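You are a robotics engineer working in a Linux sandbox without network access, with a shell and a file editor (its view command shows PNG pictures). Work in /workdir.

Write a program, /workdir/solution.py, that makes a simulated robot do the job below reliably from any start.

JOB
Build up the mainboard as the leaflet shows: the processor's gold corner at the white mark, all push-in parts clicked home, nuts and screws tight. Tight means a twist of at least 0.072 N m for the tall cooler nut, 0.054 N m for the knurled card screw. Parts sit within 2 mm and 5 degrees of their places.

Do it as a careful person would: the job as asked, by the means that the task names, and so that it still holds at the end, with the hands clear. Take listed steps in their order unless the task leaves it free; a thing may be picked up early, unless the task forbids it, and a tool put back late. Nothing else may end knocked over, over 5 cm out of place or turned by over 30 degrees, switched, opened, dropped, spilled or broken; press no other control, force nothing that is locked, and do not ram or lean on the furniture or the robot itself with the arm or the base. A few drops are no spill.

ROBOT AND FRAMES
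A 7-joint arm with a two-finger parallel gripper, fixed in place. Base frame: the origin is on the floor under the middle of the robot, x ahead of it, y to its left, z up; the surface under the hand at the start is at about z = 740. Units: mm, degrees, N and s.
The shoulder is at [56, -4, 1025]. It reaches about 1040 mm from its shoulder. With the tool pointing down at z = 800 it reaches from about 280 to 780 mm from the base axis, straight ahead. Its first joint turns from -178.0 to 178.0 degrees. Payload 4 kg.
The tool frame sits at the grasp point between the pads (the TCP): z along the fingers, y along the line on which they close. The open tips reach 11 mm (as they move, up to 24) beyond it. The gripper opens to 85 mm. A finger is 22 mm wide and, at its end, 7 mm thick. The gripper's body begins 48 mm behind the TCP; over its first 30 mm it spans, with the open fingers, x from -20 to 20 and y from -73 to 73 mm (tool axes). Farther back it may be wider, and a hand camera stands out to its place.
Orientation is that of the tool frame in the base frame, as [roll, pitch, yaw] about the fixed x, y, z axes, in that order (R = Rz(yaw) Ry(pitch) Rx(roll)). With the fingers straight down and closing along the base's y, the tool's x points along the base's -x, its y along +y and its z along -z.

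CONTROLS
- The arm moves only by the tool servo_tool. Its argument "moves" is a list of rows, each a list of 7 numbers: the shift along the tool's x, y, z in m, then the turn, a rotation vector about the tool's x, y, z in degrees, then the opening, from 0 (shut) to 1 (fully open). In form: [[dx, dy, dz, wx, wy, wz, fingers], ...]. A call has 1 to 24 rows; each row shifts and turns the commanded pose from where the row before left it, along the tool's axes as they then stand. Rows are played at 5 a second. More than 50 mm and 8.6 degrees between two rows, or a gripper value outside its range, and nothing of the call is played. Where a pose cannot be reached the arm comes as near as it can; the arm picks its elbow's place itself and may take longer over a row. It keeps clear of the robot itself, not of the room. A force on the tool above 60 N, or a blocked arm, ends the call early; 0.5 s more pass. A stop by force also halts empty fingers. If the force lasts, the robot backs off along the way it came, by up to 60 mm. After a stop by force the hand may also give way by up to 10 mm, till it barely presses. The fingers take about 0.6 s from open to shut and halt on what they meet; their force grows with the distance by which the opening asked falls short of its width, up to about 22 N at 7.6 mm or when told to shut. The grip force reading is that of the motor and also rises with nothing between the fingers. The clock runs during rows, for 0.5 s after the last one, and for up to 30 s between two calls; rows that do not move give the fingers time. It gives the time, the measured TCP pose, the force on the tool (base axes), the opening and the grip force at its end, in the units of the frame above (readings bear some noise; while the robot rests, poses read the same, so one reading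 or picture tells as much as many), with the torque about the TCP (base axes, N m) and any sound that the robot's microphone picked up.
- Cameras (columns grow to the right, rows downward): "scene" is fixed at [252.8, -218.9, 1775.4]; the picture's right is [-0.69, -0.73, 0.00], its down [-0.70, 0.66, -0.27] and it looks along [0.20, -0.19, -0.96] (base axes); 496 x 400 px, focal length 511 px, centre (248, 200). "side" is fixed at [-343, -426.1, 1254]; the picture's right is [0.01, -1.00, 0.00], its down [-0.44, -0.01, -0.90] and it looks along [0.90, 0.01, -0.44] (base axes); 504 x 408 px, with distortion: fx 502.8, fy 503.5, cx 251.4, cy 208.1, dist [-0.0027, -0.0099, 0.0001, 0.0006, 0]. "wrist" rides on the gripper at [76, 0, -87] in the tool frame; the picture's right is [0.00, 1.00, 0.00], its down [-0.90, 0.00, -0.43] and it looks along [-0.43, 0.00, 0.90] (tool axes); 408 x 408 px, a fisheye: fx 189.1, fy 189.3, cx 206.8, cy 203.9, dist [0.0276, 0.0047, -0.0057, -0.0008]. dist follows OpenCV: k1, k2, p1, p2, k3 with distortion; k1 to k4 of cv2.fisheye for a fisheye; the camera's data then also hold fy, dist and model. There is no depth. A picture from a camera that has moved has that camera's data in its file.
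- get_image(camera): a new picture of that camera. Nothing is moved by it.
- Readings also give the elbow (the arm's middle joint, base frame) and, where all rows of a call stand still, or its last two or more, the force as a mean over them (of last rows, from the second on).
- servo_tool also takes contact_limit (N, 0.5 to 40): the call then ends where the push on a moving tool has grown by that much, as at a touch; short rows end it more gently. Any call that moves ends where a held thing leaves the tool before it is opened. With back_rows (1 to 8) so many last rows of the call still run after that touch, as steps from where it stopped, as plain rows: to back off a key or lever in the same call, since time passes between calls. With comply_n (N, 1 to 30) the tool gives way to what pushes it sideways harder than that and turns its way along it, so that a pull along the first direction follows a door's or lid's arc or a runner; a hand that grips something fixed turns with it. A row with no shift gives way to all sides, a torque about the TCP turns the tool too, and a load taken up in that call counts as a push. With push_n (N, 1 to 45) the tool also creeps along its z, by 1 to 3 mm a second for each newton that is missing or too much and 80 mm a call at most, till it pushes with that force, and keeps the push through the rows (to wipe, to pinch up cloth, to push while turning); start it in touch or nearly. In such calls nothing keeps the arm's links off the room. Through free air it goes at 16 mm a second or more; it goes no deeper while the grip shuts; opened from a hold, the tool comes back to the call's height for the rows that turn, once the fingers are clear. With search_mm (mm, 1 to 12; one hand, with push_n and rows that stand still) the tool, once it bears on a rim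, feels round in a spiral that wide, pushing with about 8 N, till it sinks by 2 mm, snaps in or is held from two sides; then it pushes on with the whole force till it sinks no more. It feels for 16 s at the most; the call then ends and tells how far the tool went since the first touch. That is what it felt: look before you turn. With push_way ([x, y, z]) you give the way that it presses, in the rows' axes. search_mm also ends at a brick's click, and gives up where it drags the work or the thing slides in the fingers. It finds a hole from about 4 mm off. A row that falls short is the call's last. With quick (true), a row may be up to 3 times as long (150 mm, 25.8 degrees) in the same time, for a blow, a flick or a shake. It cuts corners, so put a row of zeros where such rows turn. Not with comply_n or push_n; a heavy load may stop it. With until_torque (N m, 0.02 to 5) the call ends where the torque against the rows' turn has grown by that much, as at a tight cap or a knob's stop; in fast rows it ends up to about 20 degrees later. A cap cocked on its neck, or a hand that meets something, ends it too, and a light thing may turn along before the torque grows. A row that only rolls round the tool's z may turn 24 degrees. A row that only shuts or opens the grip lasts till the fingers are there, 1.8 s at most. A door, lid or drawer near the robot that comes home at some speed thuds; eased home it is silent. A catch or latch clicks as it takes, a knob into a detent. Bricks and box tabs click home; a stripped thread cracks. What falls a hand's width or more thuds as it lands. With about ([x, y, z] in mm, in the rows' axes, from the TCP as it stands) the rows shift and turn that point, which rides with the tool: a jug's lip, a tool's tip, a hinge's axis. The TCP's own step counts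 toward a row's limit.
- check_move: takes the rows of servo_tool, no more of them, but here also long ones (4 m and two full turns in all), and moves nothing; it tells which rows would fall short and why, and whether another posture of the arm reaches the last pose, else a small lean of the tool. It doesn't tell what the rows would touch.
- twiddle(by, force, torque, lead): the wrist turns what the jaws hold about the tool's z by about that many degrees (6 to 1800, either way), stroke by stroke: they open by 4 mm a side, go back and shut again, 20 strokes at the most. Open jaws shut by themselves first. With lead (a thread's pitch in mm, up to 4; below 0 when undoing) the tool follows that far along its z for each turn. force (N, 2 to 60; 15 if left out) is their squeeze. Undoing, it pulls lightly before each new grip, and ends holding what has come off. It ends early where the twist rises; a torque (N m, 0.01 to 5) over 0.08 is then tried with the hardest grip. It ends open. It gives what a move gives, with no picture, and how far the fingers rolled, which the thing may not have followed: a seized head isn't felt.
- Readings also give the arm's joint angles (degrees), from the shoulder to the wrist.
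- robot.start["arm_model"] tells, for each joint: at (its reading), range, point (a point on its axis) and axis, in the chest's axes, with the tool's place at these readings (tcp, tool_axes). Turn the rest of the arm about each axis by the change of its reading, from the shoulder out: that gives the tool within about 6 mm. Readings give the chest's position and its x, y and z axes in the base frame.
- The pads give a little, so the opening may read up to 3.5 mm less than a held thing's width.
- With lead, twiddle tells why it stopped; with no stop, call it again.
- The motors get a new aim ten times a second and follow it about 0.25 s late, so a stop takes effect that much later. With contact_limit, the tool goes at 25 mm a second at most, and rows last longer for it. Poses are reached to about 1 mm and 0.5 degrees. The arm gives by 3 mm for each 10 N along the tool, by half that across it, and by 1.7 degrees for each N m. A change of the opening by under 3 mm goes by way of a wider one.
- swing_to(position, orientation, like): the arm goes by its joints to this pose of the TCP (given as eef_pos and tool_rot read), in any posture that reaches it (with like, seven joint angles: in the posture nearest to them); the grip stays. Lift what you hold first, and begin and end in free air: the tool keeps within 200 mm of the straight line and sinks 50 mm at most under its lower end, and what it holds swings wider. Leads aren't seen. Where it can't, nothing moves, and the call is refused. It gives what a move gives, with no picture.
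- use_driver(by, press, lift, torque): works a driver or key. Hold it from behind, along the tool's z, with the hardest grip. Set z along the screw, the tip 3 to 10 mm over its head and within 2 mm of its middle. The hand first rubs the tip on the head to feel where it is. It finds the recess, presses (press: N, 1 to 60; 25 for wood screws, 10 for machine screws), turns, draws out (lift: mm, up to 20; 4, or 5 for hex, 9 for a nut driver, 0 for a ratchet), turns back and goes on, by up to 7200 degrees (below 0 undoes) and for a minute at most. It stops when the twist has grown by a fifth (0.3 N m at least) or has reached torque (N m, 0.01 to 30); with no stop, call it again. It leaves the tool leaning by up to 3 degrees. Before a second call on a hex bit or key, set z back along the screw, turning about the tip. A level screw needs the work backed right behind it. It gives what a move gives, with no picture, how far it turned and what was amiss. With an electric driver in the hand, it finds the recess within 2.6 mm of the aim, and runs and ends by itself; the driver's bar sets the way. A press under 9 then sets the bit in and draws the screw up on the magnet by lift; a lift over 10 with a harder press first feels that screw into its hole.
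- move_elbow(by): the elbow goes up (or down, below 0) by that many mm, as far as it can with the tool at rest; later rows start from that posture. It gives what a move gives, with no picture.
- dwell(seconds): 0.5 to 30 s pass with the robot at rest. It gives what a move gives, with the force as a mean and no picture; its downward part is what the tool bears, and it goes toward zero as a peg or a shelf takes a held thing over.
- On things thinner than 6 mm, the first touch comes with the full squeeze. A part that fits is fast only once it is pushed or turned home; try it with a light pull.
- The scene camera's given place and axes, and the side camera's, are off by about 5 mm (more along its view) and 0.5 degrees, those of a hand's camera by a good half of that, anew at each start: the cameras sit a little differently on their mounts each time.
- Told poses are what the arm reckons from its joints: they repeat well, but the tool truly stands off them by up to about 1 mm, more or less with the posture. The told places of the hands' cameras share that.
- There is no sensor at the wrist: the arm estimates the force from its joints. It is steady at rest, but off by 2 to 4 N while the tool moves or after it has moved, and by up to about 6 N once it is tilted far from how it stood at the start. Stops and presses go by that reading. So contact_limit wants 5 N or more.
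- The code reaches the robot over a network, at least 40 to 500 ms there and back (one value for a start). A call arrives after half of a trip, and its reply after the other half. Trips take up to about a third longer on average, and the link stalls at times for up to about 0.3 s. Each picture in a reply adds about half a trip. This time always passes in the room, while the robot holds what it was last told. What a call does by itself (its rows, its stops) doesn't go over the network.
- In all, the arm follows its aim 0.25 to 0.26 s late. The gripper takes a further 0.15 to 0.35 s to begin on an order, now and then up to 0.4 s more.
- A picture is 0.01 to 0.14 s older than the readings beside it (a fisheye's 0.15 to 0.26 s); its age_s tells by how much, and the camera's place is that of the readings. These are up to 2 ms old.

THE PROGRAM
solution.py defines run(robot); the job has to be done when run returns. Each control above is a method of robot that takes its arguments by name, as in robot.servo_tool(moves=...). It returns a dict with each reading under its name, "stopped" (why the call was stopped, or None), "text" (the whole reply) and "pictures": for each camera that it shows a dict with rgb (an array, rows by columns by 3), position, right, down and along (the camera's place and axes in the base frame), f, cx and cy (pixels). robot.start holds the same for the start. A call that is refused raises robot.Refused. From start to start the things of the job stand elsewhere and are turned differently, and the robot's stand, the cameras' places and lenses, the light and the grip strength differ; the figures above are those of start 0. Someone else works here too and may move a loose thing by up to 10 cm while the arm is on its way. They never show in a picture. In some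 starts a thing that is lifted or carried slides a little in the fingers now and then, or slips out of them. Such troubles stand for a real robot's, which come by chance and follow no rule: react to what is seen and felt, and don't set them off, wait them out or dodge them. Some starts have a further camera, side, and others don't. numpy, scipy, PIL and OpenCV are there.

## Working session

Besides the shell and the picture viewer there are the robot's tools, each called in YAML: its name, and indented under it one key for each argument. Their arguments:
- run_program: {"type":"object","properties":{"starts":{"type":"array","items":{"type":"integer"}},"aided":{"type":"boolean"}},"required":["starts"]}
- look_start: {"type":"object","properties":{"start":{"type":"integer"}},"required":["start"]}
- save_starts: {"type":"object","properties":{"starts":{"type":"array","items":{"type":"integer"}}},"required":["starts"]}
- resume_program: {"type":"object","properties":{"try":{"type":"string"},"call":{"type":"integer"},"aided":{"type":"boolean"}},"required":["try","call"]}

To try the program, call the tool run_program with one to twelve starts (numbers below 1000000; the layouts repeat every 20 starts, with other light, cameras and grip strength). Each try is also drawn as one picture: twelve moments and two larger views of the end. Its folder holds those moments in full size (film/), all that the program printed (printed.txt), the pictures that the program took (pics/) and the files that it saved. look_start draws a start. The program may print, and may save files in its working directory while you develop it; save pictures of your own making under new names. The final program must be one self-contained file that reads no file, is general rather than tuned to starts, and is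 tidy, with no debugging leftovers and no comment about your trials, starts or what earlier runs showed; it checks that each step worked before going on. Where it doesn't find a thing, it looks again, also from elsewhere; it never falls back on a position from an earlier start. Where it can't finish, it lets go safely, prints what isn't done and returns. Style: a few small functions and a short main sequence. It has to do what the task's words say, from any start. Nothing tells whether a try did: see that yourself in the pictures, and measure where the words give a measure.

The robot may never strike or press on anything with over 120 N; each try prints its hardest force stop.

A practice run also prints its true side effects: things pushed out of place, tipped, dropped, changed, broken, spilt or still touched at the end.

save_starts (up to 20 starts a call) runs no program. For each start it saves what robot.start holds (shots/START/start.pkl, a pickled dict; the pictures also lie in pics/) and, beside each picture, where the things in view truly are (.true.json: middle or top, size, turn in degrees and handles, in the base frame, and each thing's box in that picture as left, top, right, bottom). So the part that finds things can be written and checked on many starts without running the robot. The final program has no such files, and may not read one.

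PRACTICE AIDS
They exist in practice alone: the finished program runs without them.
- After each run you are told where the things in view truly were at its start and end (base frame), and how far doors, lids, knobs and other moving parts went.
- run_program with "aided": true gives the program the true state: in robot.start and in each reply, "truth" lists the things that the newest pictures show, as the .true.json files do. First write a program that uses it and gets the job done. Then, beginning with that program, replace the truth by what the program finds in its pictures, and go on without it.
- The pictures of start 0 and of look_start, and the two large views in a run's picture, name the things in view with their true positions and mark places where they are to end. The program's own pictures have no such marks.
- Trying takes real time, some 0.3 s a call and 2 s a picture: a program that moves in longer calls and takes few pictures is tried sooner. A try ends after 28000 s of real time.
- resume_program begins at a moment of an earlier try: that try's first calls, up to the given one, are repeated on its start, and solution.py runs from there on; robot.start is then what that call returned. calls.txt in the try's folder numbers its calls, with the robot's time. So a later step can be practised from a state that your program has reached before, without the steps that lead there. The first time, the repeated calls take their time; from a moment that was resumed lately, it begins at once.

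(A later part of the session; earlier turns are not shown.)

run_program:
  starts: [80,81,82,83,86,89,90,92,95,97,98,99]
  aided: true

```text
start 80: the program did not end by itself; ended at 151 s after 71 calls; force stops 0; side effects: none; picture: runs/015_start80/film.png
truly, at the start (base frame, mm): processor middle [226.0, -580.0, 763.0], turned -135.0 degrees; processor heat sink middle [560.0, -167.0, 757.0], turned -136.0 degrees; coin cell middle [288.0, -528.0, 763.0], turned -135.0 degrees; beeper middle [417.0, -505.0, 758.0], turned -14.0 degrees; tall cooler nut middle [242.0, -411.0, 759.0], turned -170.0 degrees; tall cooler nut middle [180.0, -435.0, 759.0], turned 159.0 degrees; small cooler fan middle [716.0, -157.0, 747.0], turned 141.0 degrees; square chipset heat sink middle [558.0, -65.0, 748.0], turned -154.0 degrees; long regulator heat sink middle [443.0, -147.0, 751.0], turned -8.0 degrees; long memory card middle [367.0, -633.0, 763.0], turned -133.0 degrees; long memory card middle [390.0, -655.0, 763.0], turned -133.0 degrees; long memory card middle [414.0, -677.0, 763.0], turned -133.0 degrees; graphics card middle [708.0, -334.0, 785.0], turned -22.0 degrees; knurled card screw middle [321.0, -460.0, 751.0], turned -151.0 degrees; network card middle [373.0, -281.0, 761.0], turned -68.0 degrees; knurled card screw middle [287.0, -586.0, 746.0], turned 45.0 degrees
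truly, at the end (base frame, mm): processor middle [226.0, -580.0, 763.0], turned -135.0 degrees; processor heat sink middle [560.0, -167.0, 757.0], turned -136.0 degrees; coin cell middle [288.0, -528.0, 763.0], turned -135.0 degrees; beeper middle [417.0, -505.0, 758.0], turned -14.0 degrees; tall cooler nut middle [242.0, -411.0, 759.0], turned -170.0 degrees; tall cooler nut middle [180.0, -435.0, 759.0], turned 159.0 degrees; small cooler fan middle [716.0, -157.0, 747.0], turned 141.0 degrees; square chipset heat sink middle [558.0, -65.0, 748.0], turned -154.0 degrees; long regulator heat sink middle [443.0, -147.0, 751.0], turned -8.0 degrees; long memory card middle [367.0, -633.0, 763.0], turned -133.0 degrees; long memory card middle [390.0, -655.0, 763.0], turned -133.0 degrees; long memory card middle [414.0, -677.0, 763.0], turned -133.0 degrees; graphics card middle [708.0, -334.0, 785.0], turned -22.0 degrees; knurled card screw middle [321.0, -460.0, 751.0], turned -151.0 degrees; network card middle [373.0, -281.0, 761.0], turned -68.0 degrees; knurled card screw middle [287.0, -586.0, 746.0], turned 45.0 degrees

start 81: the program ran to its end; ended at 2530 s after 1088 calls; force stops 0; side effects: none; picture: runs/015_start81/film.png
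truly, at the start (base frame, mm): processor middle [105.0, -635.0, 763.0], turned -130.0 degrees; processor heat sink middle [374.0, -192.0, 757.0], turned 28.0 degrees; coin cell middle [162.0, -578.0, 763.0], turned -130.0 degrees; beeper middle [259.0, -530.0, 748.0], turned -51.0 degrees; tall cooler nut middle [117.0, -409.0, 759.0], turned -126.0 degrees; tall cooler nut middle [58.0, -452.0, 759.0], turned -106.0 degrees; small cooler fan middle [587.0, -184.0, 747.0], turned -135.0 degrees; square chipset heat sink middle [730.0, -324.0, 748.0], turned -175.0 degrees; long regulator heat sink middle [485.0, -106.0, 751.0], turned 56.0 degrees; long memory card middle [209.0, -691.0, 763.0], turned -138.0 degrees; long memory card middle [230.0, -715.0, 763.0], turned -138.0 degrees; long memory card middle [251.0, -739.0, 763.0], turned -138.0 degrees; graphics card middle [491.0, -342.0, 758.0], turned -153.0 degrees; knurled card screw middle [197.0, -499.0, 751.0], turned 49.0 degrees; network card middle [585.0, -247.0, 761.0], turned 56.0 degrees; knurled card screw middle [114.0, -570.0, 757.0], turned -130.0 degrees
truly, at the end (base frame, mm): processor middle [340.0, -484.0, 759.0], turned -135.0 degrees; processor heat sink middle [374.0, -192.0, 757.0], turned 28.0 degrees; coin cell middle [343.0, -276.0, 761.0], turned -133.0 degrees; beeper middle [317.0, -320.0, 760.0], turned -52.0 degrees; tall cooler nut middle [117.0, -409.0, 759.0], turned -126.0 degrees; tall cooler nut middle [58.0, -452.0, 759.0], turned -106.0 degrees; small cooler fan middle [587.0, -184.0, 747.0], turned -135.0 degrees; square chipset heat sink middle [730.0, -324.0, 748.0], turned -175.0 degrees; long regulator heat sink middle [485.0, -106.0, 751.0], turned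 56.0 degrees; long memory card middle [209.0, -691.0, 763.0], turned -138.0 degrees; long memory card middle [230.0, -715.0, 763.0], turned -138.0 degrees; long memory card middle [251.0, -739.0, 763.0], turned -138.0 degrees; graphics card middle [491.0, -342.0, 758.0], turned -153.0 degrees; knurled card screw middle [197.0, -499.0, 751.0], turned 49.0 degrees; network card middle [585.0, -247.0, 761.0], turned 56.0 degrees; knurled card screw middle [114.0, -570.0, 757.0], turned -130.0 degrees
the hand missed the processor; looking again
the beeper did not stay where it was put; looking again
the part slipped out of the hand; looking again
there is no way to grasp the coin cell; looking again
there is no way to grasp the coin cell; looking again
there is no way to grasp the coin cell; looking again
there is no way to grasp the coin cell; looking again
there is no way to grasp the coin cell; looking again
there is no way to grasp the coin cell; looking again
Stopped: there is no way to grasp the coin cell. Not done: coin cell, regulator sink, chipset sink, memory card, memory card, memory card, processor sink, nut, nut, fan, network card, graphics card, screw, screw
t2530

start 82: the program ran to its end; ended at 1347 s after 616 calls; force stops 0; side effects: none; picture: runs/015_start82/film.png
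truly, at the start (base frame, mm): processor middle [74.0, -598.0, 763.0], turned -140.0 degrees; processor heat sink middle [464.0, -42.0, 757.0], turned 133.0 degrees; coin cell middle [140.0, -551.0, 763.0], turned -140.0 degrees; beeper middle [-3.0, -557.0, 760.0], turned -74.0 degrees; tall cooler nut middle [141.0, -333.0, 759.0], turned 134.0 degrees; tall cooler nut middle [81.0, -389.0, 759.0], turned 175.0 degrees; small cooler fan middle [439.0, -201.0, 747.0], turned -50.0 degrees; square chipset heat sink middle [614.0, -177.0, 748.0], turned 142.0 degrees; long regulator heat sink middle [314.0, -136.0, 751.0], turned 84.0 degrees; long memory card middle [225.0, -639.0, 763.0], turned -164.0 degrees; long memory card middle [234.0, -669.0, 763.0], turned -164.0 degrees; long memory card middle [243.0, -700.0, 763.0], turned -164.0 degrees; graphics card middle [370.0, -392.0, 770.0], turned 48.0 degrees; knurled card screw middle [244.0, -506.0, 754.0], turned -115.0 degrees; network card middle [550.0, -250.0, 756.0], turned -55.0 degrees; knurled card screw middle [114.0, -409.0, 751.0], turned -78.0 degrees
truly, at the end (base frame, mm): processor middle [305.0, -449.0, 759.0], turned -135.0 degrees; processor heat sink middle [464.0, -42.0, 757.0], turned 133.0 degrees; coin cell middle [317.0, -250.0, 756.0], turned -45.0 degrees; beeper middle [282.0, -285.0, 760.0], turned 1.0 degrees; tall cooler nut middle [141.0, -333.0, 759.0], turned 134.0 degrees; tall cooler nut middle [81.0, -389.0, 759.0], turned 175.0 degrees; small cooler fan middle [439.0, -201.0, 747.0], turned -50.0 degrees; square chipset heat sink middle [614.0, -177.0, 748.0], turned 142.0 degrees; long regulator heat sink middle [341.0, -486.0, 764.0], turned 45.0 degrees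; long memory card middle [225.0, -639.0, 763.0], turned -164.0 degrees; long memory card middle [234.0, -669.0, 763.0], turned -164.0 degrees; long memory card middle [243.0, -700.0, 763.0], turned -164.0 degrees; graphics card middle [-26.0, -443.0, 747.0], turned -135.0 degrees; knurled card screw middle [244.0, -506.0, 754.0], turned -115.0 degrees; network card middle [550.0, -250.0, 756.0], turned -55.0 degrees; knurled card screw middle [114.0, -409.0, 751.0], turned -78.0 degrees
the part slipped out of the hand; looking again
the regulator sink did not go home; looking again
the regulator sink did not go home; looking again
the regulator sink did not go home; looking again
the regulator sink did not go home; looking again
the regulator sink did not go home; looking again
the regulator sink did not go home; looking again
Stopped: the regulator sink did not go home. Not done: regulator sink, chipset sink, memory card, memory card, memory card, processor sink, nut, nut, fan, network card, graphics card, screw, screw
t1347

start 83: the program did not end by itself; ended at 285 s after 148 calls; force stops 0; side effects: none; picture: runs/015_start83/film.png
truly, at the start (base frame, mm): processor middle [56.0, -632.0, 763.0], turned -133.0 degrees; processor heat sink middle [384.0, -180.0, 757.0], turned -130.0 degrees; coin cell middle [115.0, -578.0, 763.0], turned -133.0 degrees; beeper middle [100.0, -757.0, 747.0], turned -114.0 degrees; tall cooler nut middle [57.0, -439.0, 759.0], turned -38.0 degrees; tall cooler nut middle [-58.0, -499.0, 759.0], turned -8.0 degrees; small cooler fan middle [632.0, -401.0, 747.0], turned 80.0 degrees; square chipset heat sink middle [485.0, -121.0, 748.0], turned 97.0 degrees; long regulator heat sink middle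 [159.0, -316.0, 751.0], turned -161.0 degrees; long memory card middle [165.0, -672.0, 763.0], turned -134.0 degrees; long memory card middle [188.0, -694.0, 763.0], turned -134.0 degrees; long memory card middle [211.0, -716.0, 763.0], turned -134.0 degrees; graphics card middle [454.0, -507.0, 751.0], turned -40.0 degrees; knurled card screw middle [98.0, -535.0, 757.0], turned -133.0 degrees; network card middle [399.0, -339.0, 758.0], turned -147.0 degrees; knurled card screw middle [68.0, -568.0, 757.0], turned -133.0 degrees
truly, at the end (base frame, mm): processor middle [56.0, -632.0, 763.0], turned -133.0 degrees; processor heat sink middle [384.0, -180.0, 757.0], turned -130.0 degrees; coin cell middle [115.0, -578.0, 763.0], turned -133.0 degrees; beeper middle [100.0, -757.0, 747.0], turned -114.0 degrees; tall cooler nut middle [57.0, -439.0, 759.0], turned -38.0 degrees; tall cooler nut middle [-58.0, -499.0, 759.0], turned -8.0 degrees; small cooler fan middle [632.0, -401.0, 747.0], turned 80.0 degrees; square chipset heat sink middle [485.0, -121.0, 748.0], turned 97.0 degrees; long regulator heat sink middle [159.0, -316.0, 751.0], turned -161.0 degrees; long memory card middle [165.0, -672.0, 763.0], turned -134.0 degrees; long memory card middle [188.0, -694.0, 763.0], turned -134.0 degrees; long memory card middle [211.0, -716.0, 763.0], turned -134.0 degrees; graphics card middle [454.0, -507.0, 751.0], turned -40.0 degrees; knurled card screw middle [98.0, -535.0, 757.0], turned -133.0 degrees; network card middle [399.0, -339.0, 758.0], turned -147.0 degrees; knurled card screw middle [68.0, -568.0, 757.0], turned -133.0 degrees

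start 86: the program did not end by itself; ended at 363 s after 157 calls; force stops 0; side effects: none; picture: runs/015_start86/film.png
truly, at the start (base frame, mm): processor middle [158.0, -635.0, 763.0], turned -139.0 degrees; processor heat sink middle [528.0, -183.0, 757.0], turned -133.0 degrees; coin cell middle [223.0, -588.0, 763.0], turned -139.0 degrees; beeper middle [481.0, -446.0, 758.0], turned -69.0 degrees; tall cooler nut middle [260.0, -368.0, 759.0], turned 7.0 degrees; tall cooler nut middle [160.0, -416.0, 759.0], turned -73.0 degrees; small cooler fan middle [685.0, -185.0, 747.0], turned 80.0 degrees; square chipset heat sink middle [753.0, -287.0, 748.0], turned -144.0 degrees; long regulator heat sink middle [564.0, -69.0, 751.0], turned -41.0 degrees; long memory card middle [280.0, -680.0, 763.0], turned -131.0 degrees; long memory card middle [304.0, -701.0, 763.0], turned -131.0 degrees; long memory card middle [328.0, -723.0, 763.0], turned -131.0 degrees; graphics card middle [403.0, -461.0, 771.0], turned 129.0 degrees; knurled card screw middle [286.0, -472.0, 754.0], turned 82.0 degrees; network card middle [566.0, -356.0, 758.0], turned -135.0 degrees; knurled card screw middle [303.0, -555.0, 751.0], turned 41.0 degrees
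truly, at the end (base frame, mm): processor middle [158.0, -635.0, 763.0], turned -139.0 degrees; processor heat sink middle [528.0, -183.0, 757.0], turned -133.0 degrees; coin cell middle [223.0, -588.0, 763.0], turned -139.0 degrees; beeper middle [481.0, -446.0, 758.0], turned -69.0 degrees; tall cooler nut middle [260.0, -368.0, 759.0], turned 7.0 degrees; tall cooler nut middle [160.0, -416.0, 759.0], turned -73.0 degrees; small cooler fan middle [685.0, -185.0, 747.0], turned 80.0 degrees; square chipset heat sink middle [753.0, -287.0, 748.0], turned -144.0 degrees; long regulator heat sink middle [564.0, -69.0, 751.0], turned -41.0 degrees; long memory card middle [280.0, -680.0, 763.0], turned -131.0 degrees; long memory card middle [304.0, -701.0, 763.0], turned -131.0 degrees; long memory card middle [328.0, -723.0, 763.0], turned -131.0 degrees; graphics card middle [403.0, -461.0, 771.0], turned 129.0 degrees; knurled card screw middle [286.0, -472.0, 754.0], turned 82.0 degrees; network card middle [566.0, -356.0, 758.0], turned -135.0 degrees; knurled card screw middle [263.0, -499.0, 751.0], turned 31.0 degrees

start 89: the program did not end by itself; ended at 271 s after 142 calls; force stops 0; side effects: none; picture: runs/015_start89/film.png
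truly, at the start (base frame, mm): processor middle [40.0, -641.0, 763.0], turned -130.0 degrees; processor heat sink middle [433.0, -142.0, 757.0], turned 36.0 degrees; coin cell middle [96.0, -584.0, 763.0], turned -130.0 degrees; beeper middle [320.0, -358.0, 758.0], turned 57.0 degrees; tall cooler nut middle [62.0, -437.0, 759.0], turned -173.0 degrees; tall cooler nut middle [-47.0, -489.0, 759.0], turned 22.0 degrees; small cooler fan middle [648.0, -418.0, 747.0], turned -135.0 degrees; square chipset heat sink middle [526.0, -172.0, 748.0], turned 18.0 degrees; long regulator heat sink middle [267.0, -198.0, 751.0], turned -178.0 degrees; long memory card middle [187.0, -686.0, 763.0], turned -155.0 degrees; long memory card middle [200.0, -715.0, 763.0], turned -155.0 degrees; long memory card middle [214.0, -744.0, 763.0], turned -155.0 degrees; graphics card middle [577.0, -378.0, 747.0], turned 67.0 degrees; knurled card screw middle [77.0, -542.0, 757.0], turned -130.0 degrees; network card middle [427.0, -419.0, 756.0], turned 39.0 degrees; knurled card screw middle [48.0, -577.0, 757.0], turned -130.0 degrees
truly, at the end (base frame, mm): processor middle [40.0, -641.0, 763.0], turned -130.0 degrees; processor heat sink middle [433.0, -142.0, 757.0], turned 36.0 degrees; coin cell middle [96.0, -584.0, 763.0], turned -130.0 degrees; beeper middle [320.0, -358.0, 758.0], turned 57.0 degrees; tall cooler nut middle [62.0, -437.0, 759.0], turned -173.0 degrees; tall cooler nut middle [-47.0, -489.0, 759.0], turned 22.0 degrees; small cooler fan middle [648.0, -418.0, 747.0], turned -135.0 degrees; square chipset heat sink middle [526.0, -172.0, 748.0], turned 18.0 degrees; long regulator heat sink middle [267.0, -198.0, 751.0], turned -178.0 degrees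; long memory card middle [187.0, -686.0, 763.0], turned -155.0 degrees; long memory card middle [200.0, -715.0, 763.0], turned -155.0 degrees; long memory card middle [214.0, -744.0, 763.0], turned -155.0 degrees; graphics card middle [577.0, -378.0, 747.0], turned 67.0 degrees; knurled card screw middle [77.0, -542.0, 757.0], turned -130.0 degrees; network card middle [427.0, -419.0, 756.0], turned 39.0 degrees; knurled card screw middle [48.0, -577.0, 757.0], turned -130.0 degrees

start 90: the program did not end by itself; ended at 590 s after 286 calls; force stops 0; side effects: none; picture: runs/015_start90/film.png
truly, at the start (base frame, mm): processor middle [144.0, -550.0, 763.0], turned -134.0 degrees; processor heat sink middle [453.0, -56.0, 757.0], turned -140.0 degrees; coin cell middle [205.0, -498.0, 763.0], turned -134.0 degrees; beeper middle [444.0, -322.0, 758.0], turned 122.0 degrees; tall cooler nut middle [206.0, -377.0, 759.0], turned -30.0 degrees; tall cooler nut middle [145.0, -321.0, 759.0], turned 71.0 degrees; small cooler fan middle [612.0, -55.0, 747.0], turned 49.0 degrees; square chipset heat sink middle [740.0, -313.0, 748.0], turned -66.0 degrees; long regulator heat sink middle [549.0, 16.0, 751.0], turned 110.0 degrees; long memory card middle [266.0, -542.0, 763.0], turned -146.0 degrees; long memory card middle [284.0, -569.0, 763.0], turned -146.0 degrees; long memory card middle [301.0, -595.0, 763.0], turned -146.0 degrees; graphics card middle [560.0, -314.0, 770.0], turned 152.0 degrees; knurled card screw middle [218.0, -444.0, 757.0], turned -5.0 degrees; network card middle [329.0, -127.0, 749.0], turned -158.0 degrees; knurled card screw middle [158.0, -487.0, 757.0], turned -134.0 degrees
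truly, at the end (base frame, mm): processor middle [376.0, -378.0, 759.0], turned -135.0 degrees; processor heat sink middle [453.0, -56.0, 757.0], turned -140.0 degrees; coin cell middle [205.0, -498.0, 763.0], turned -134.0 degrees; beeper middle [444.0, -322.0, 758.0], turned 122.0 degrees; tall cooler nut middle [206.0, -377.0, 759.0], turned -30.0 degrees; tall cooler nut middle [145.0, -321.0, 759.0], turned 71.0 degrees; small cooler fan middle [612.0, -55.0, 747.0], turned 49.0 degrees; square chipset heat sink middle [740.0, -313.0, 748.0], turned -66.0 degrees; long regulator heat sink middle [549.0, 16.0, 751.0], turned 110.0 degrees; long memory card middle [266.0, -542.0, 763.0], turned -146.0 degrees; long memory card middle [284.0, -569.0, 763.0], turned -146.0 degrees; long memory card middle [301.0, -595.0, 763.0], turned -146.0 degrees; graphics card middle [560.0, -314.0, 770.0], turned 152.0 degrees; knurled card screw middle [218.0, -444.0, 757.0], turned -5.0 degrees; network card middle [329.0, -127.0, 749.0], turned -158.0 degrees; knurled card screw middle [158.0, -487.0, 757.0], turned -134.0 degrees
the processor did not go home; looking again
the hand missed the processor; looking again
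the hand missed the processor; looking again
the hand missed the processor; looking again
the hand missed the processor; looking again

start 92: the program ran to its end; ended at 1869 s after 680 calls; force stops 0; side effects: none; picture: runs/015_start92/film.png
truly, at the start (base frame, mm): processor middle [97.0, -645.0, 763.0], turned -138.0 degrees; processor heat sink middle [451.0, -126.0, 757.0], turned 55.0 degrees; coin cell middle [161.0, -597.0, 763.0], turned -138.0 degrees; beeper middle [267.0, -547.0, 747.0], turned 66.0 degrees; tall cooler nut middle [192.0, -411.0, 762.0], turned -178.0 degrees; tall cooler nut middle [18.0, -517.0, 759.0], turned 73.0 degrees; small cooler fan middle [568.0, -170.0, 747.0], turned -108.0 degrees; square chipset heat sink middle [660.0, -244.0, 748.0], turned -127.0 degrees; long regulator heat sink middle [287.0, -240.0, 751.0], turned -148.0 degrees; long memory card middle [200.0, -665.0, 763.0], turned -124.0 degrees; long memory card middle [227.0, -683.0, 763.0], turned -124.0 degrees; long memory card middle [253.0, -701.0, 763.0], turned -124.0 degrees; graphics card middle [346.0, -456.0, 778.0], turned 120.0 degrees; knurled card screw middle [157.0, -477.0, 751.0], turned -180.0 degrees; network card middle [637.0, -320.0, 754.0], turned -137.0 degrees; knurled card screw middle [115.0, -582.0, 757.0], turned -138.0 degrees
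truly, at the end (base frame, mm): processor middle [340.0, -484.0, 759.0], turned -135.0 degrees; processor heat sink middle [340.0, -485.0, 778.0], turned -135.0 degrees; coin cell middle [353.0, -285.0, 756.0], turned -134.0 degrees; beeper middle [317.0, -320.0, 760.0], turned -129.0 degrees; tall cooler nut middle [301.0, -524.0, 785.0], turned 128.0 degrees; tall cooler nut middle [380.0, -445.0, 785.0], turned -99.0 degrees; small cooler fan middle [340.0, -485.0, 799.0], turned 135.0 degrees; square chipset heat sink middle [367.0, -330.0, 761.0], turned 45.0 degrees; long regulator heat sink middle [377.0, -521.0, 764.0], turned 44.0 degrees; long memory card middle [296.0, -430.0, 767.0], turned -135.0 degrees; long memory card middle [282.0, -416.0, 767.0], turned -135.0 degrees; long memory card middle [268.0, -402.0, 767.0], turned -135.0 degrees; graphics card middle [439.0, -432.0, 789.0], turned -135.0 degrees; knurled card screw middle [536.0, -443.0, 830.0], turned -143.0 degrees; network card middle [504.0, -410.0, 789.0], turned -135.0 degrees; knurled card screw middle [493.0, -486.0, 830.0], turned -123.0 degrees
the part slipped out of the hand; looking again
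there is no place to put the regulator sink down; looking again
t1869

start 95: the program ran to its end; ended at 1000 s after 497 calls; force stops 0; side effects: none; picture: runs/015_start95/film.png
truly, at the start (base frame, mm): processor middle [75.0, -690.0, 763.0], turned -138.0 degrees; processor heat sink middle [400.0, -274.0, 757.0], turned -142.0 degrees; coin cell middle [139.0, -642.0, 763.0], turned -138.0 degrees; beeper middle [260.0, -812.0, 747.0], turned -23.0 degrees; tall cooler nut middle [103.0, -480.0, 759.0], turned 79.0 degrees; tall cooler nut middle [64.0, -596.0, 763.0], turned -138.0 degrees; small cooler fan middle [597.0, -259.0, 747.0], turned 110.0 degrees; square chipset heat sink middle [487.0, -168.0, 748.0], turned 36.0 degrees; long regulator heat sink middle [181.0, -436.0, 751.0], turned -125.0 degrees; long memory card middle [217.0, -691.0, 763.0], turned -134.0 degrees; long memory card middle [240.0, -714.0, 763.0], turned -134.0 degrees; long memory card middle [263.0, -736.0, 763.0], turned -134.0 degrees; graphics card middle [345.0, -340.0, 753.0], turned 169.0 degrees; knurled card screw middle [223.0, -611.0, 746.0], turned -51.0 degrees; network card middle [547.0, -541.0, 775.0], turned -166.0 degrees; knurled card screw middle [92.0, -628.0, 757.0], turned -138.0 degrees
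truly, at the end (base frame, mm): processor middle [340.0, -555.0, 759.0], turned -135.0 degrees; processor heat sink middle [400.0, -274.0, 757.0], turned -142.0 degrees; coin cell middle [353.0, -356.0, 756.0], turned 133.0 degrees; beeper middle [317.0, -391.0, 760.0], turned -61.0 degrees; tall cooler nut middle [103.0, -480.0, 759.0], turned 79.0 degrees; tall cooler nut middle [64.0, -596.0, 763.0], turned -138.0 degrees; small cooler fan middle [597.0, -259.0, 747.0], turned 110.0 degrees; square chipset heat sink middle [487.0, -168.0, 748.0], turned 36.0 degrees; long regulator heat sink middle [309.0, -531.0, 762.0], turned -144.0 degrees; long memory card middle [217.0, -691.0, 763.0], turned -134.0 degrees; long memory card middle [240.0, -714.0, 763.0], turned -134.0 degrees; long memory card middle [263.0, -736.0, 763.0], turned -134.0 degrees; graphics card middle [401.0, -155.0, 747.0], turned -135.0 degrees; knurled card screw middle [223.0, -611.0, 746.0], turned -51.0 degrees; network card middle [547.0, -541.0, 775.0], turned -166.0 degrees; knurled card screw middle [92.0, -628.0, 757.0], turned -138.0 degrees
the part slipped out of the hand; looking again
the hand missed the regulator sink; looking again
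there is no place to put the regulator sink down; looking again
there is no place to put the regulator sink down; looking again
there is no place to put the regulator sink down; looking again
there is no place to put the regulator sink down; looking again
there is no place to put the regulator sink down; looking again
Stopped: there is no place to put the regulator sink down. Not done: regulator sink, chipset sink, memory card, memory card, memory card, processor sink, nut, nut, fan, network card, graphics card, screw, screw
t1000

start 97: the program did not end by itself; ended at 86 s after 51 calls; force stops 0; side effects: none; picture: runs/015_start97/film.png
truly, at the start (base frame, mm): processor middle [194.0, -620.0, 763.0], turned -133.0 degrees; processor heat sink middle [492.0, -181.0, 757.0], turned -126.0 degrees; coin cell middle [253.0, -566.0, 763.0], turned -133.0 degrees; beeper middle [85.0, -537.0, 747.0], turned -28.0 degrees; tall cooler nut middle [151.0, -441.0, 759.0], turned -19.0 degrees; tall cooler nut middle [188.0, -420.0, 759.0], turned -178.0 degrees; small cooler fan middle [564.0, -64.0, 747.0], turned 32.0 degrees; square chipset heat sink middle [638.0, -460.0, 748.0], turned 136.0 degrees; long regulator heat sink middle [437.0, -140.0, 751.0], turned 45.0 degrees; long memory card middle [309.0, -685.0, 763.0], turned -131.0 degrees; long memory card middle [333.0, -707.0, 763.0], turned -131.0 degrees; long memory card middle [357.0, -728.0, 763.0], turned -131.0 degrees; graphics card middle [419.0, -500.0, 776.0], turned 83.0 degrees; knurled card screw middle [283.0, -353.0, 751.0], turned -39.0 degrees; network card middle [654.0, -217.0, 753.0], turned -119.0 degrees; knurled card screw middle [206.0, -556.0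, 757.0], turned -133.0 degrees
truly, at the end (base frame, mm): processor middle [194.0, -620.0, 763.0], turned -133.0 degrees; processor heat sink middle [492.0, -181.0, 757.0], turned -126.0 degrees; coin cell middle [253.0, -566.0, 763.0], turned -133.0 degrees; beeper middle [85.0, -537.0, 747.0], turned -28.0 degrees; tall cooler nut middle [151.0, -441.0, 759.0], turned -19.0 degrees; tall cooler nut middle [188.0, -420.0, 759.0], turned -178.0 degrees; small cooler fan middle [564.0, -64.0, 747.0], turned 32.0 degrees; square chipset heat sink middle [638.0, -460.0, 748.0], turned 136.0 degrees; long regulator heat sink middle [437.0, -140.0, 751.0], turned 45.0 degrees; long memory card middle [309.0, -685.0, 763.0], turned -131.0 degrees; long memory card middle [333.0, -707.0, 763.0], turned -131.0 degrees; long memory card middle [357.0, -728.0, 763.0], turned -131.0 degrees; graphics card middle [419.0, -500.0, 776.0], turned 83.0 degrees; knurled card screw middle [283.0, -353.0, 751.0], turned -39.0 degrees; network card middle [654.0, -217.0, 753.0], turned -119.0 degrees; knurled card screw middle [206.0, -556.0, 757.0], turned -133.0 degrees

start 98: the program ran to its end; ended at 2377 s after 827 calls; force stops 0; side effects: none; picture: runs/015_start98/film.png
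truly, at the start (base frame, mm): processor middle [85.0, -580.0, 763.0], turned -135.0 degrees; processor heat sink middle [374.0, -155.0, 757.0], turned -53.0 degrees; coin cell middle [146.0, -528.0, 763.0], turned -135.0 degrees; beeper middle [322.0, -578.0, 750.0], turned 45.0 degrees; tall cooler nut middle [110.0, -368.0, 759.0], turned 63.0 degrees; tall cooler nut middle [-24.0, -466.0, 759.0], turned -34.0 degrees; small cooler fan middle [468.0, -80.0, 747.0], turned -113.0 degrees; square chipset heat sink middle [698.0, -296.0, 748.0], turned -33.0 degrees; long regulator heat sink middle [275.0, -186.0, 751.0], turned 161.0 degrees; long memory card middle [140.0, -631.0, 763.0], turned -143.0 degrees; long memory card middle [159.0, -656.0, 763.0], turned -143.0 degrees; long memory card middle [179.0, -682.0, 763.0], turned -143.0 degrees; graphics card middle [553.0, -138.0, 756.0], turned 157.0 degrees; knurled card screw middle [175.0, -436.0, 754.0], turned -113.0 degrees; network card middle [539.0, -377.0, 755.0], turned 66.0 degrees; knurled card screw middle [99.0, -516.0, 757.0], turned -135.0 degrees
truly, at the end (base frame, mm): processor middle [305.0, -449.0, 759.0], turned -135.0 degrees; processor heat sink middle [305.0, -450.0, 778.0], turned -135.0 degrees; coin cell middle [317.0, -250.0, 756.0], turned 135.0 degrees; beeper middle [282.0, -285.0, 760.0], turned 135.0 degrees; tall cooler nut middle [344.0, -409.0, 785.0], turned -81.0 degrees; tall cooler nut middle [265.0, -489.0, 785.0], turned -173.0 degrees; small cooler fan middle [305.0, -450.0, 799.0], turned 45.0 degrees; square chipset heat sink middle [332.0, -295.0, 761.0], turned -135.0 degrees; long regulator heat sink middle [341.0, -486.0, 764.0], turned -135.0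 degrees; long memory card middle [261.0, -395.0, 767.0], turned -135.0 degrees; long memory card middle [246.0, -381.0, 767.0], turned -135.0 degrees; long memory card middle [232.0, -366.0, 767.0], turned -135.0 degrees; graphics card middle [404.0, -397.0, 789.0], turned -135.0 degrees; knurled card screw middle [501.0, -407.0, 830.0], turned -124.0 degrees; network card middle [468.0, -375.0, 789.0], turned -134.0 degrees; knurled card screw middle [457.0, -451.0, 830.0], turned -127.0 degrees
the hand missed the processor; looking again
the regulator sink is not where it was; looking again
the hand missed the graphics card; looking again
the hand missed the graphics card; looking again
the hand missed the graphics card; looking again
the hand missed the graphics card; looking again
t2376

start 99: the program ran to its end; ended at 1132 s after 539 calls; force stops 0; side effects: none; picture: runs/015_start99/film.png
truly, at the start (base frame, mm): processor middle [181.0, -529.0, 763.0], turned -140.0 degrees; processor heat sink middle [428.0, -109.0, 757.0], turned -92.0 degrees; coin cell middle [247.0, -483.0, 763.0], turned -140.0 degrees; beeper middle [256.0, -231.0, 747.0], turned 110.0 degrees; tall cooler nut middle [261.0, -273.0, 759.0], turned -38.0 degrees; tall cooler nut middle [173.0, -434.0, 763.0], turned -140.0 degrees; small cooler fan middle [569.0, -88.0, 747.0], turned 158.0 degrees; square chipset heat sink middle [880.0, -266.0, 748.0], turned -61.0 degrees; long regulator heat sink middle [623.0, 10.0, 751.0], turned -172.0 degrees; long memory card middle [378.0, -572.0, 763.0], turned -140.0 degrees; long memory card middle [398.0, -596.0, 763.0], turned -140.0 degrees; long memory card middle [419.0, -621.0, 763.0], turned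 -140.0 degrees; graphics card middle [725.0, -334.0, 747.0], turned 41.0 degrees; knurled card screw middle [258.0, -319.0, 751.0], turned 90.0 degrees; network card middle [467.0, -368.0, 787.0], turned 167.0 degrees; knurled card screw middle [200.0, -467.0, 757.0], turned -140.0 degrees
truly, at the end (base frame, mm): processor middle [446.0, -379.0, 759.0], turned -45.0 degrees; processor heat sink middle [428.0, -109.0, 757.0], turned -92.0 degrees; coin cell middle [247.0, -483.0, 763.0], turned -140.0 degrees; beeper middle [256.0, -231.0, 747.0], turned 110.0 degrees; tall cooler nut middle [261.0, -273.0, 759.0], turned -38.0 degrees; tall cooler nut middle [173.0, -434.0, 763.0], turned -140.0 degrees; small cooler fan middle [569.0, -88.0, 747.0], turned 158.0 degrees; square chipset heat sink middle [880.0, -266.0, 748.0], turned -61.0 degrees; long regulator heat sink middle [623.0, 10.0, 751.0], turned -172.0 degrees; long memory card middle [378.0, -572.0, 763.0], turned -140.0 degrees; long memory card middle [398.0, -596.0, 763.0], turned -140.0 degrees; long memory card middle [419.0, -621.0, 763.0], turned -140.0 degrees; graphics card middle [725.0, -334.0, 747.0], turned 41.0 degrees; knurled card screw middle [258.0, -319.0, 751.0], turned 90.0 degrees; network card middle [-9.0, -496.0, 749.0], turned -135.0 degrees; knurled card screw middle [200.0, -467.0, 757.0], turned -140.0 degrees
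the network card is not where it was; looking again
the hand missed the processor; looking again
the processor did not go home; looking again
the hand missed the processor; looking again
the hand missed the processor; looking again
the hand missed the processor; looking again
the hand missed the processor; looking again
the hand missed the processor; looking again
Stopped: the hand missed the processor. Not done: processor, beeper, coin cell, regulator sink, chipset sink, memory card, memory card, memory card, processor sink, nut, nut, fan, network card, graphics card, screw, screw
t1132
```

```bash
cd /workdir; ls runs | tail -30; wc -l src/*.py
```

```text
013_start62
013_start63
013_start64
013_start65
013_start66
013_start67
013_start68
013_start69
013_start70
013_start71
014_start72
014_start73
014_start74
014_start75
014_start76
014_start77
014_start78
014_start79
015_start80
015_start81
015_start82
015_start83
015_start86
015_start89
015_start90
015_start92
015_start95
015_start97
015_start98
015_start99
  232 src/a_geometry.py
  132 src/b_shapes.py
  132 src/b_with_kinds.py
  307 src/c_vision.py
  143 src/d_arm.py
  187 src/e_world.py
  200 src/f_find.py
  191 src/g_plan.py
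  255 src/h_act.py
 1779 total
```

```bash
cd /workdir; for s in 80 83 86 89 90 97; do echo "=== $s"; ls -la runs/015_start$s | head -20; tail -n 8 runs/015_start$s/log.txt; tail -n 5 runs/015_start$s/printed.txt; tail -n 3 runs/015_start$s/calls.txt; done
```

```text
=== 80
total 1548
drwxr-xr-x  4 agent agent    4096 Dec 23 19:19 .
drwxr-xr-x 76 agent agent    4096 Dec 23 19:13 ..
-rw-r--r--  1 agent agent    1368 Jan  1  1970 calls.txt
drwxr-xr-x  2 agent agent    4096 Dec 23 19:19 film
-rw-r--r--  1 agent agent 1453412 Jan  1  1970 film.png
-rw-r--r--  1 agent agent    4792 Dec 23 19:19 log.txt
drwxr-xr-x  2 agent agent    4096 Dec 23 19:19 pics
-rw-r--r--  1 agent agent       0 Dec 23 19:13 printed.txt
-rw-r--r--  1 agent agent   99025 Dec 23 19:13 solution.py
   #64 t138 swing_to 0  [-62.  -26.7 112.4] F [ 1.1 -0.8  1.6] Tz -0.06 w 85.1 j3 2 
   #65 t142 swing_to 0  [ -35.  -148.6  129.8] F [ 1.6 -0.7 -0.5] Tz 0.18 w 85.1 j3 2 
   #66 t143 servo_tool 1  [ -35.1 -148.6  129.6] F [ 1.1 -0.6 -1. ] Tz 0.17 w 85.1 j3 2 
   #67 t144 dwell 0  [ -35.1 -148.6  129.7] F [ 0.8 -0.5 -0.7] Tz 0.15 w 85.1 j3 2 
   #68 picture 17
   #69 t149 servo_tool 21  [   6.2 -146.8  130.3] F [ 0.  -0.4  1.6] Tz -0.21 w 85.1 j3 -18 
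   #70 t150 dwell 0  [   6.2 -146.8  130.2] F [-0.1 -0.3  2. ] Tz -0.2 w 85.1 j3 -18 
   #71 picture 18
69 149.0 s servo_tool
70 150.2 s dwell
71 150.3 s get_image
=== 83
total 1540
drwxr-xr-x  4 agent agent    4096 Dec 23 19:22 .
drwxr-xr-x 76 agent agent    4096 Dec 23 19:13 ..
-rw-r--r--  1 agent agent    2968 Jan  1  1970 calls.txt
drwxr-xr-x  2 agent agent    4096 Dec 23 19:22 film
-rw-r--r--  1 agent agent 1439650 Jan  1  1970 film.png
-rw-r--r--  1 agent agent   10194 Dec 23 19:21 log.txt
drwxr-xr-x  2 agent agent    4096 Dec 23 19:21 pics
-rw-r--r--  1 agent agent       0 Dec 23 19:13 printed.txt
-rw-r--r--  1 agent agent   99025 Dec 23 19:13 solution.py
   #141 t274 dwell 0  [-121.2  138.3   94.9] F [ 1.6  1.1 -2. ] Tz 0.03 w 85.2 j3 -5 
   #142 picture 35
   #143 t276 servo_tool 2  [-121.1  138.4  155.2] F [-0.3  1.  -1.3] Tz -0.21 w 85.2 j3 -4 
   #144 t279 swing_to 0  [-88.8 108.2 118.1] F [1.  1.7 1. ] Tz 0.09 w 85.2 j3 -2 
   #145 t283 swing_to 0  [-53.3 131.1 154.7] F [0.5 1.6 1.1] Tz 0.23 w 85.2 j3 -0 
   #146 t284 servo_tool 2  [-53.6 131.2  94.4] F [1.  0.  5.6] Tz 0.13 w 85.2 j3 0 
   #147 t285 dwell 0  [-53.1 131.   94.4] F [0.3 0.2 2. ] Tz 0.18 w 85.2 j3 0 
   #148 picture 36
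146 284.2 s servo_tool
147 285.3 s dwell
148 285.4 s get_image
=== 86
total 1576
drwxr-xr-x  4 agent agent    4096 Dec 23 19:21 .
drwxr-xr-x 76 agent agent    4096 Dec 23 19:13 ..
-rw-r--r--  1 agent agent    3165 Jan  1  1970 calls.txt
drwxr-xr-x  2 agent agent    4096 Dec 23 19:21 film
-rw-r--r--  1 agent agent 1475038 Jan  1  1970 film.png
-rw-r--r--  1 agent agent   11003 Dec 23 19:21 log.txt
drwxr-xr-x  2 agent agent    4096 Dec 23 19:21 pics
-rw-r--r--  1 agent agent       0 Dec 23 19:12 printed.txt
-rw-r--r--  1 agent agent   99025 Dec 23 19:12 solution.py
   #150 t350 dwell 0  [-58.8  42.6 104.8] F [1.2 2.1 0.8] Tz 0.31 w 85.2 j3 -3 
   #151 picture 35
   #152 t352 servo_tool 1  [-58.7  42.3 125.7] F [-0.1  1.4  0. ] Tz -0.12 w 85.2 j3 -3 
   #153 t356 swing_to 0  [-24.9  12.6  89. ] F [-0.7  0.1  1. ] Tz 0.04 w 85.2 j3 -1 
   #154 t360 swing_to 0  [  9.8  39.8 125.5] F [-1.6  1.7 -0.1] Tz 0.2 w 85.2 j3 -1 
   #155 t361 servo_tool 1  [ 10.3  39.5 103.8] F [-0.5  0.  -0.3] Tz 0.21 w 85.2 j3 -0 
   #156 t362 dwell 0  [ 10.1  40.  104.2] F [-0.6  0.3 -0.1] Tz 0.05 w 85.2 j3 -0 
   #157 picture 36
155 361.0 s servo_tool
156 362.4 s dwell
157 362.9 s get_image
=== 89
total 1520
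drwxr-xr-x  4 agent agent    4096 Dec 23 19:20 .
drwxr-xr-x 76 agent agent    4096 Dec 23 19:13 ..
-rw-r--r--  1 agent agent    2836 Jan  1  1970 calls.txt
drwxr-xr-x  2 agent agent    4096 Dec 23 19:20 film
-rw-r--r--  1 agent agent 1419779 Jan  1  1970 film.png
-rw-r--r--  1 agent agent    9740 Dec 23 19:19 log.txt
drwxr-xr-x  2 agent agent    4096 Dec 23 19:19 pics
-rw-r--r--  1 agent agent       0 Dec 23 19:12 printed.txt
-rw-r--r--  1 agent agent   99025 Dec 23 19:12 solution.py
   #135 t260 dwell 0  [246.7 -96.7 104.6] F [ 0.9  0.2 -1.4] Tz -0.02 w 85.1 j3 3 
   #136 picture 34
   #137 t264 servo_tool 17  [-109.3  -31.4  102.5] F [ 1.2 -0.9  0.2] Tz 0.19 w 85.1 j3 9 
   #138 t265 dwell 0  [-109.   -31.4  102.2] F [ 1.4 -0.8 -0.3] Tz 0.18 w 85.1 j3 9 
   #139 picture 35
   #140 t270 servo_tool 21  [-41.1 -40.1 103.3] F [ 1.1  0.3 -0.9] Tz -0.01 w 85.1 j3 -7 
   #141 t271 dwell 0  [-41.  -40.2 103. ] F [ 1.5  0.  -0.8] Tz -0.02 w 85.1 j3 -7 
   #142 picture 36
140 270.2 s servo_tool
141 271.2 s dwell
142 271.2 s get_image
=== 90
total 1472
drwxr-xr-x  4 agent agent    4096 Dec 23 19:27 .
drwxr-xr-x 76 agent agent    4096 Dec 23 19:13 ..
-rw-r--r--  1 agent agent    5888 Jan  1  1970 calls.txt
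drwxr-xr-x  2 agent agent    4096 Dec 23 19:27 film
-rw-r--r--  1 agent agent 1345926 Jan  1  1970 film.png
-rw-r--r--  1 agent agent   22014 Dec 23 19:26 log.txt
drwxr-xr-x  2 agent agent    4096 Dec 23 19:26 pics
-rw-r--r--  1 agent agent     225 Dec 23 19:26 printed.txt
-rw-r--r--  1 agent agent   99025 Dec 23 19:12 solution.py
   #279 t579 dwell 0  [ 25.8  30.6 161.1] F [ 0.   1.3 -0.3] Tz -0.16 w 85.3 j3 10 
   #280 picture 65
   #281 t583 servo_tool 14  [ 49.5   3.8 161.3] F [0.9 1.7 0.3] Tz 0.09 w 85.3 j3 -5 
   #282 t584 dwell 0  [ 49.6   3.6 161.2] F [0.9 1.7 0.3] Tz 0.14 w 85.3 j3 -5 
   #283 picture 66
   #284 t588 servo_tool 14  [ 77.8  26.4 160.6] F [0.  0.9 0.7] Tz 0.1 w 85.3 j3 -20 
   #285 t589 dwell 0  [ 77.7  26.3 160.6] F [0.3 0.5 1. ] Tz 0.09 w 85.3 j3 -20 
   #286 picture 67
the processor did not go home; looking again
the hand missed the processor; looking again
the hand missed the processor; looking again
the hand missed the processor; looking again
the hand missed the processor; looking again
284 588.1 s servo_tool
285 589.3 s dwell
286 589.5 s get_image
=== 97
total 1528
drwxr-xr-x  4 agent agent    4096 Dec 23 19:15 .
drwxr-xr-x 76 agent agent    4096 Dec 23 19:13 ..
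-rw-r--r--  1 agent agent     963 Jan  1  1970 calls.txt
drwxr-xr-x  2 agent agent    4096 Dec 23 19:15 film
-rw-r--r--  1 agent agent 1433914 Jan  1  1970 film.png
-rw-r--r--  1 agent agent    3335 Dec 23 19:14 log.txt
drwxr-xr-x  2 agent agent    4096 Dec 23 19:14 pics
-rw-r--r--  1 agent agent       0 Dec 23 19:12 printed.txt
-rw-r--r--  1 agent agent   99025 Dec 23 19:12 solution.py
   #44 t75 swing_to 0  [-58.9 -18.1  77.1] F [2.3 0.3 0.2] Tz 0.08 w 85.2 j3 -0 
   #45 t80 swing_to 0  [-13.9 -50.4  94.9] F [ 0.7  0.7 -1.8] Tz 0.0 w 85.2 j3 -0 
   #46 t81 servo_tool 1  [-13.7 -50.5  94.7] F [ 1.3  0.9 -1.3] Tz -0.01 w 85.2 j3 -0 
   #47 t82 dwell 0  [-13.7 -50.4  94.8] F [ 1.6  0.8 -1.4] Tz -0.03 w 85.2 j3 -0 
   #48 picture 13
   #49 t84 servo_tool 5  [106.8 -49.9  94.7] F [ 2.5 -1.  -2.2] Tz -0.2 w 85.2 j3 0 
   #50 t86 dwell 0  [106.4 -49.8  94.8] F [ 1.3  0.  -2.4] Tz -0.12 w 85.2 j3 0 
   #51 picture 14
49 84.4 s servo_tool
50 85.8 s dwell
51 86.1 s get_image
```

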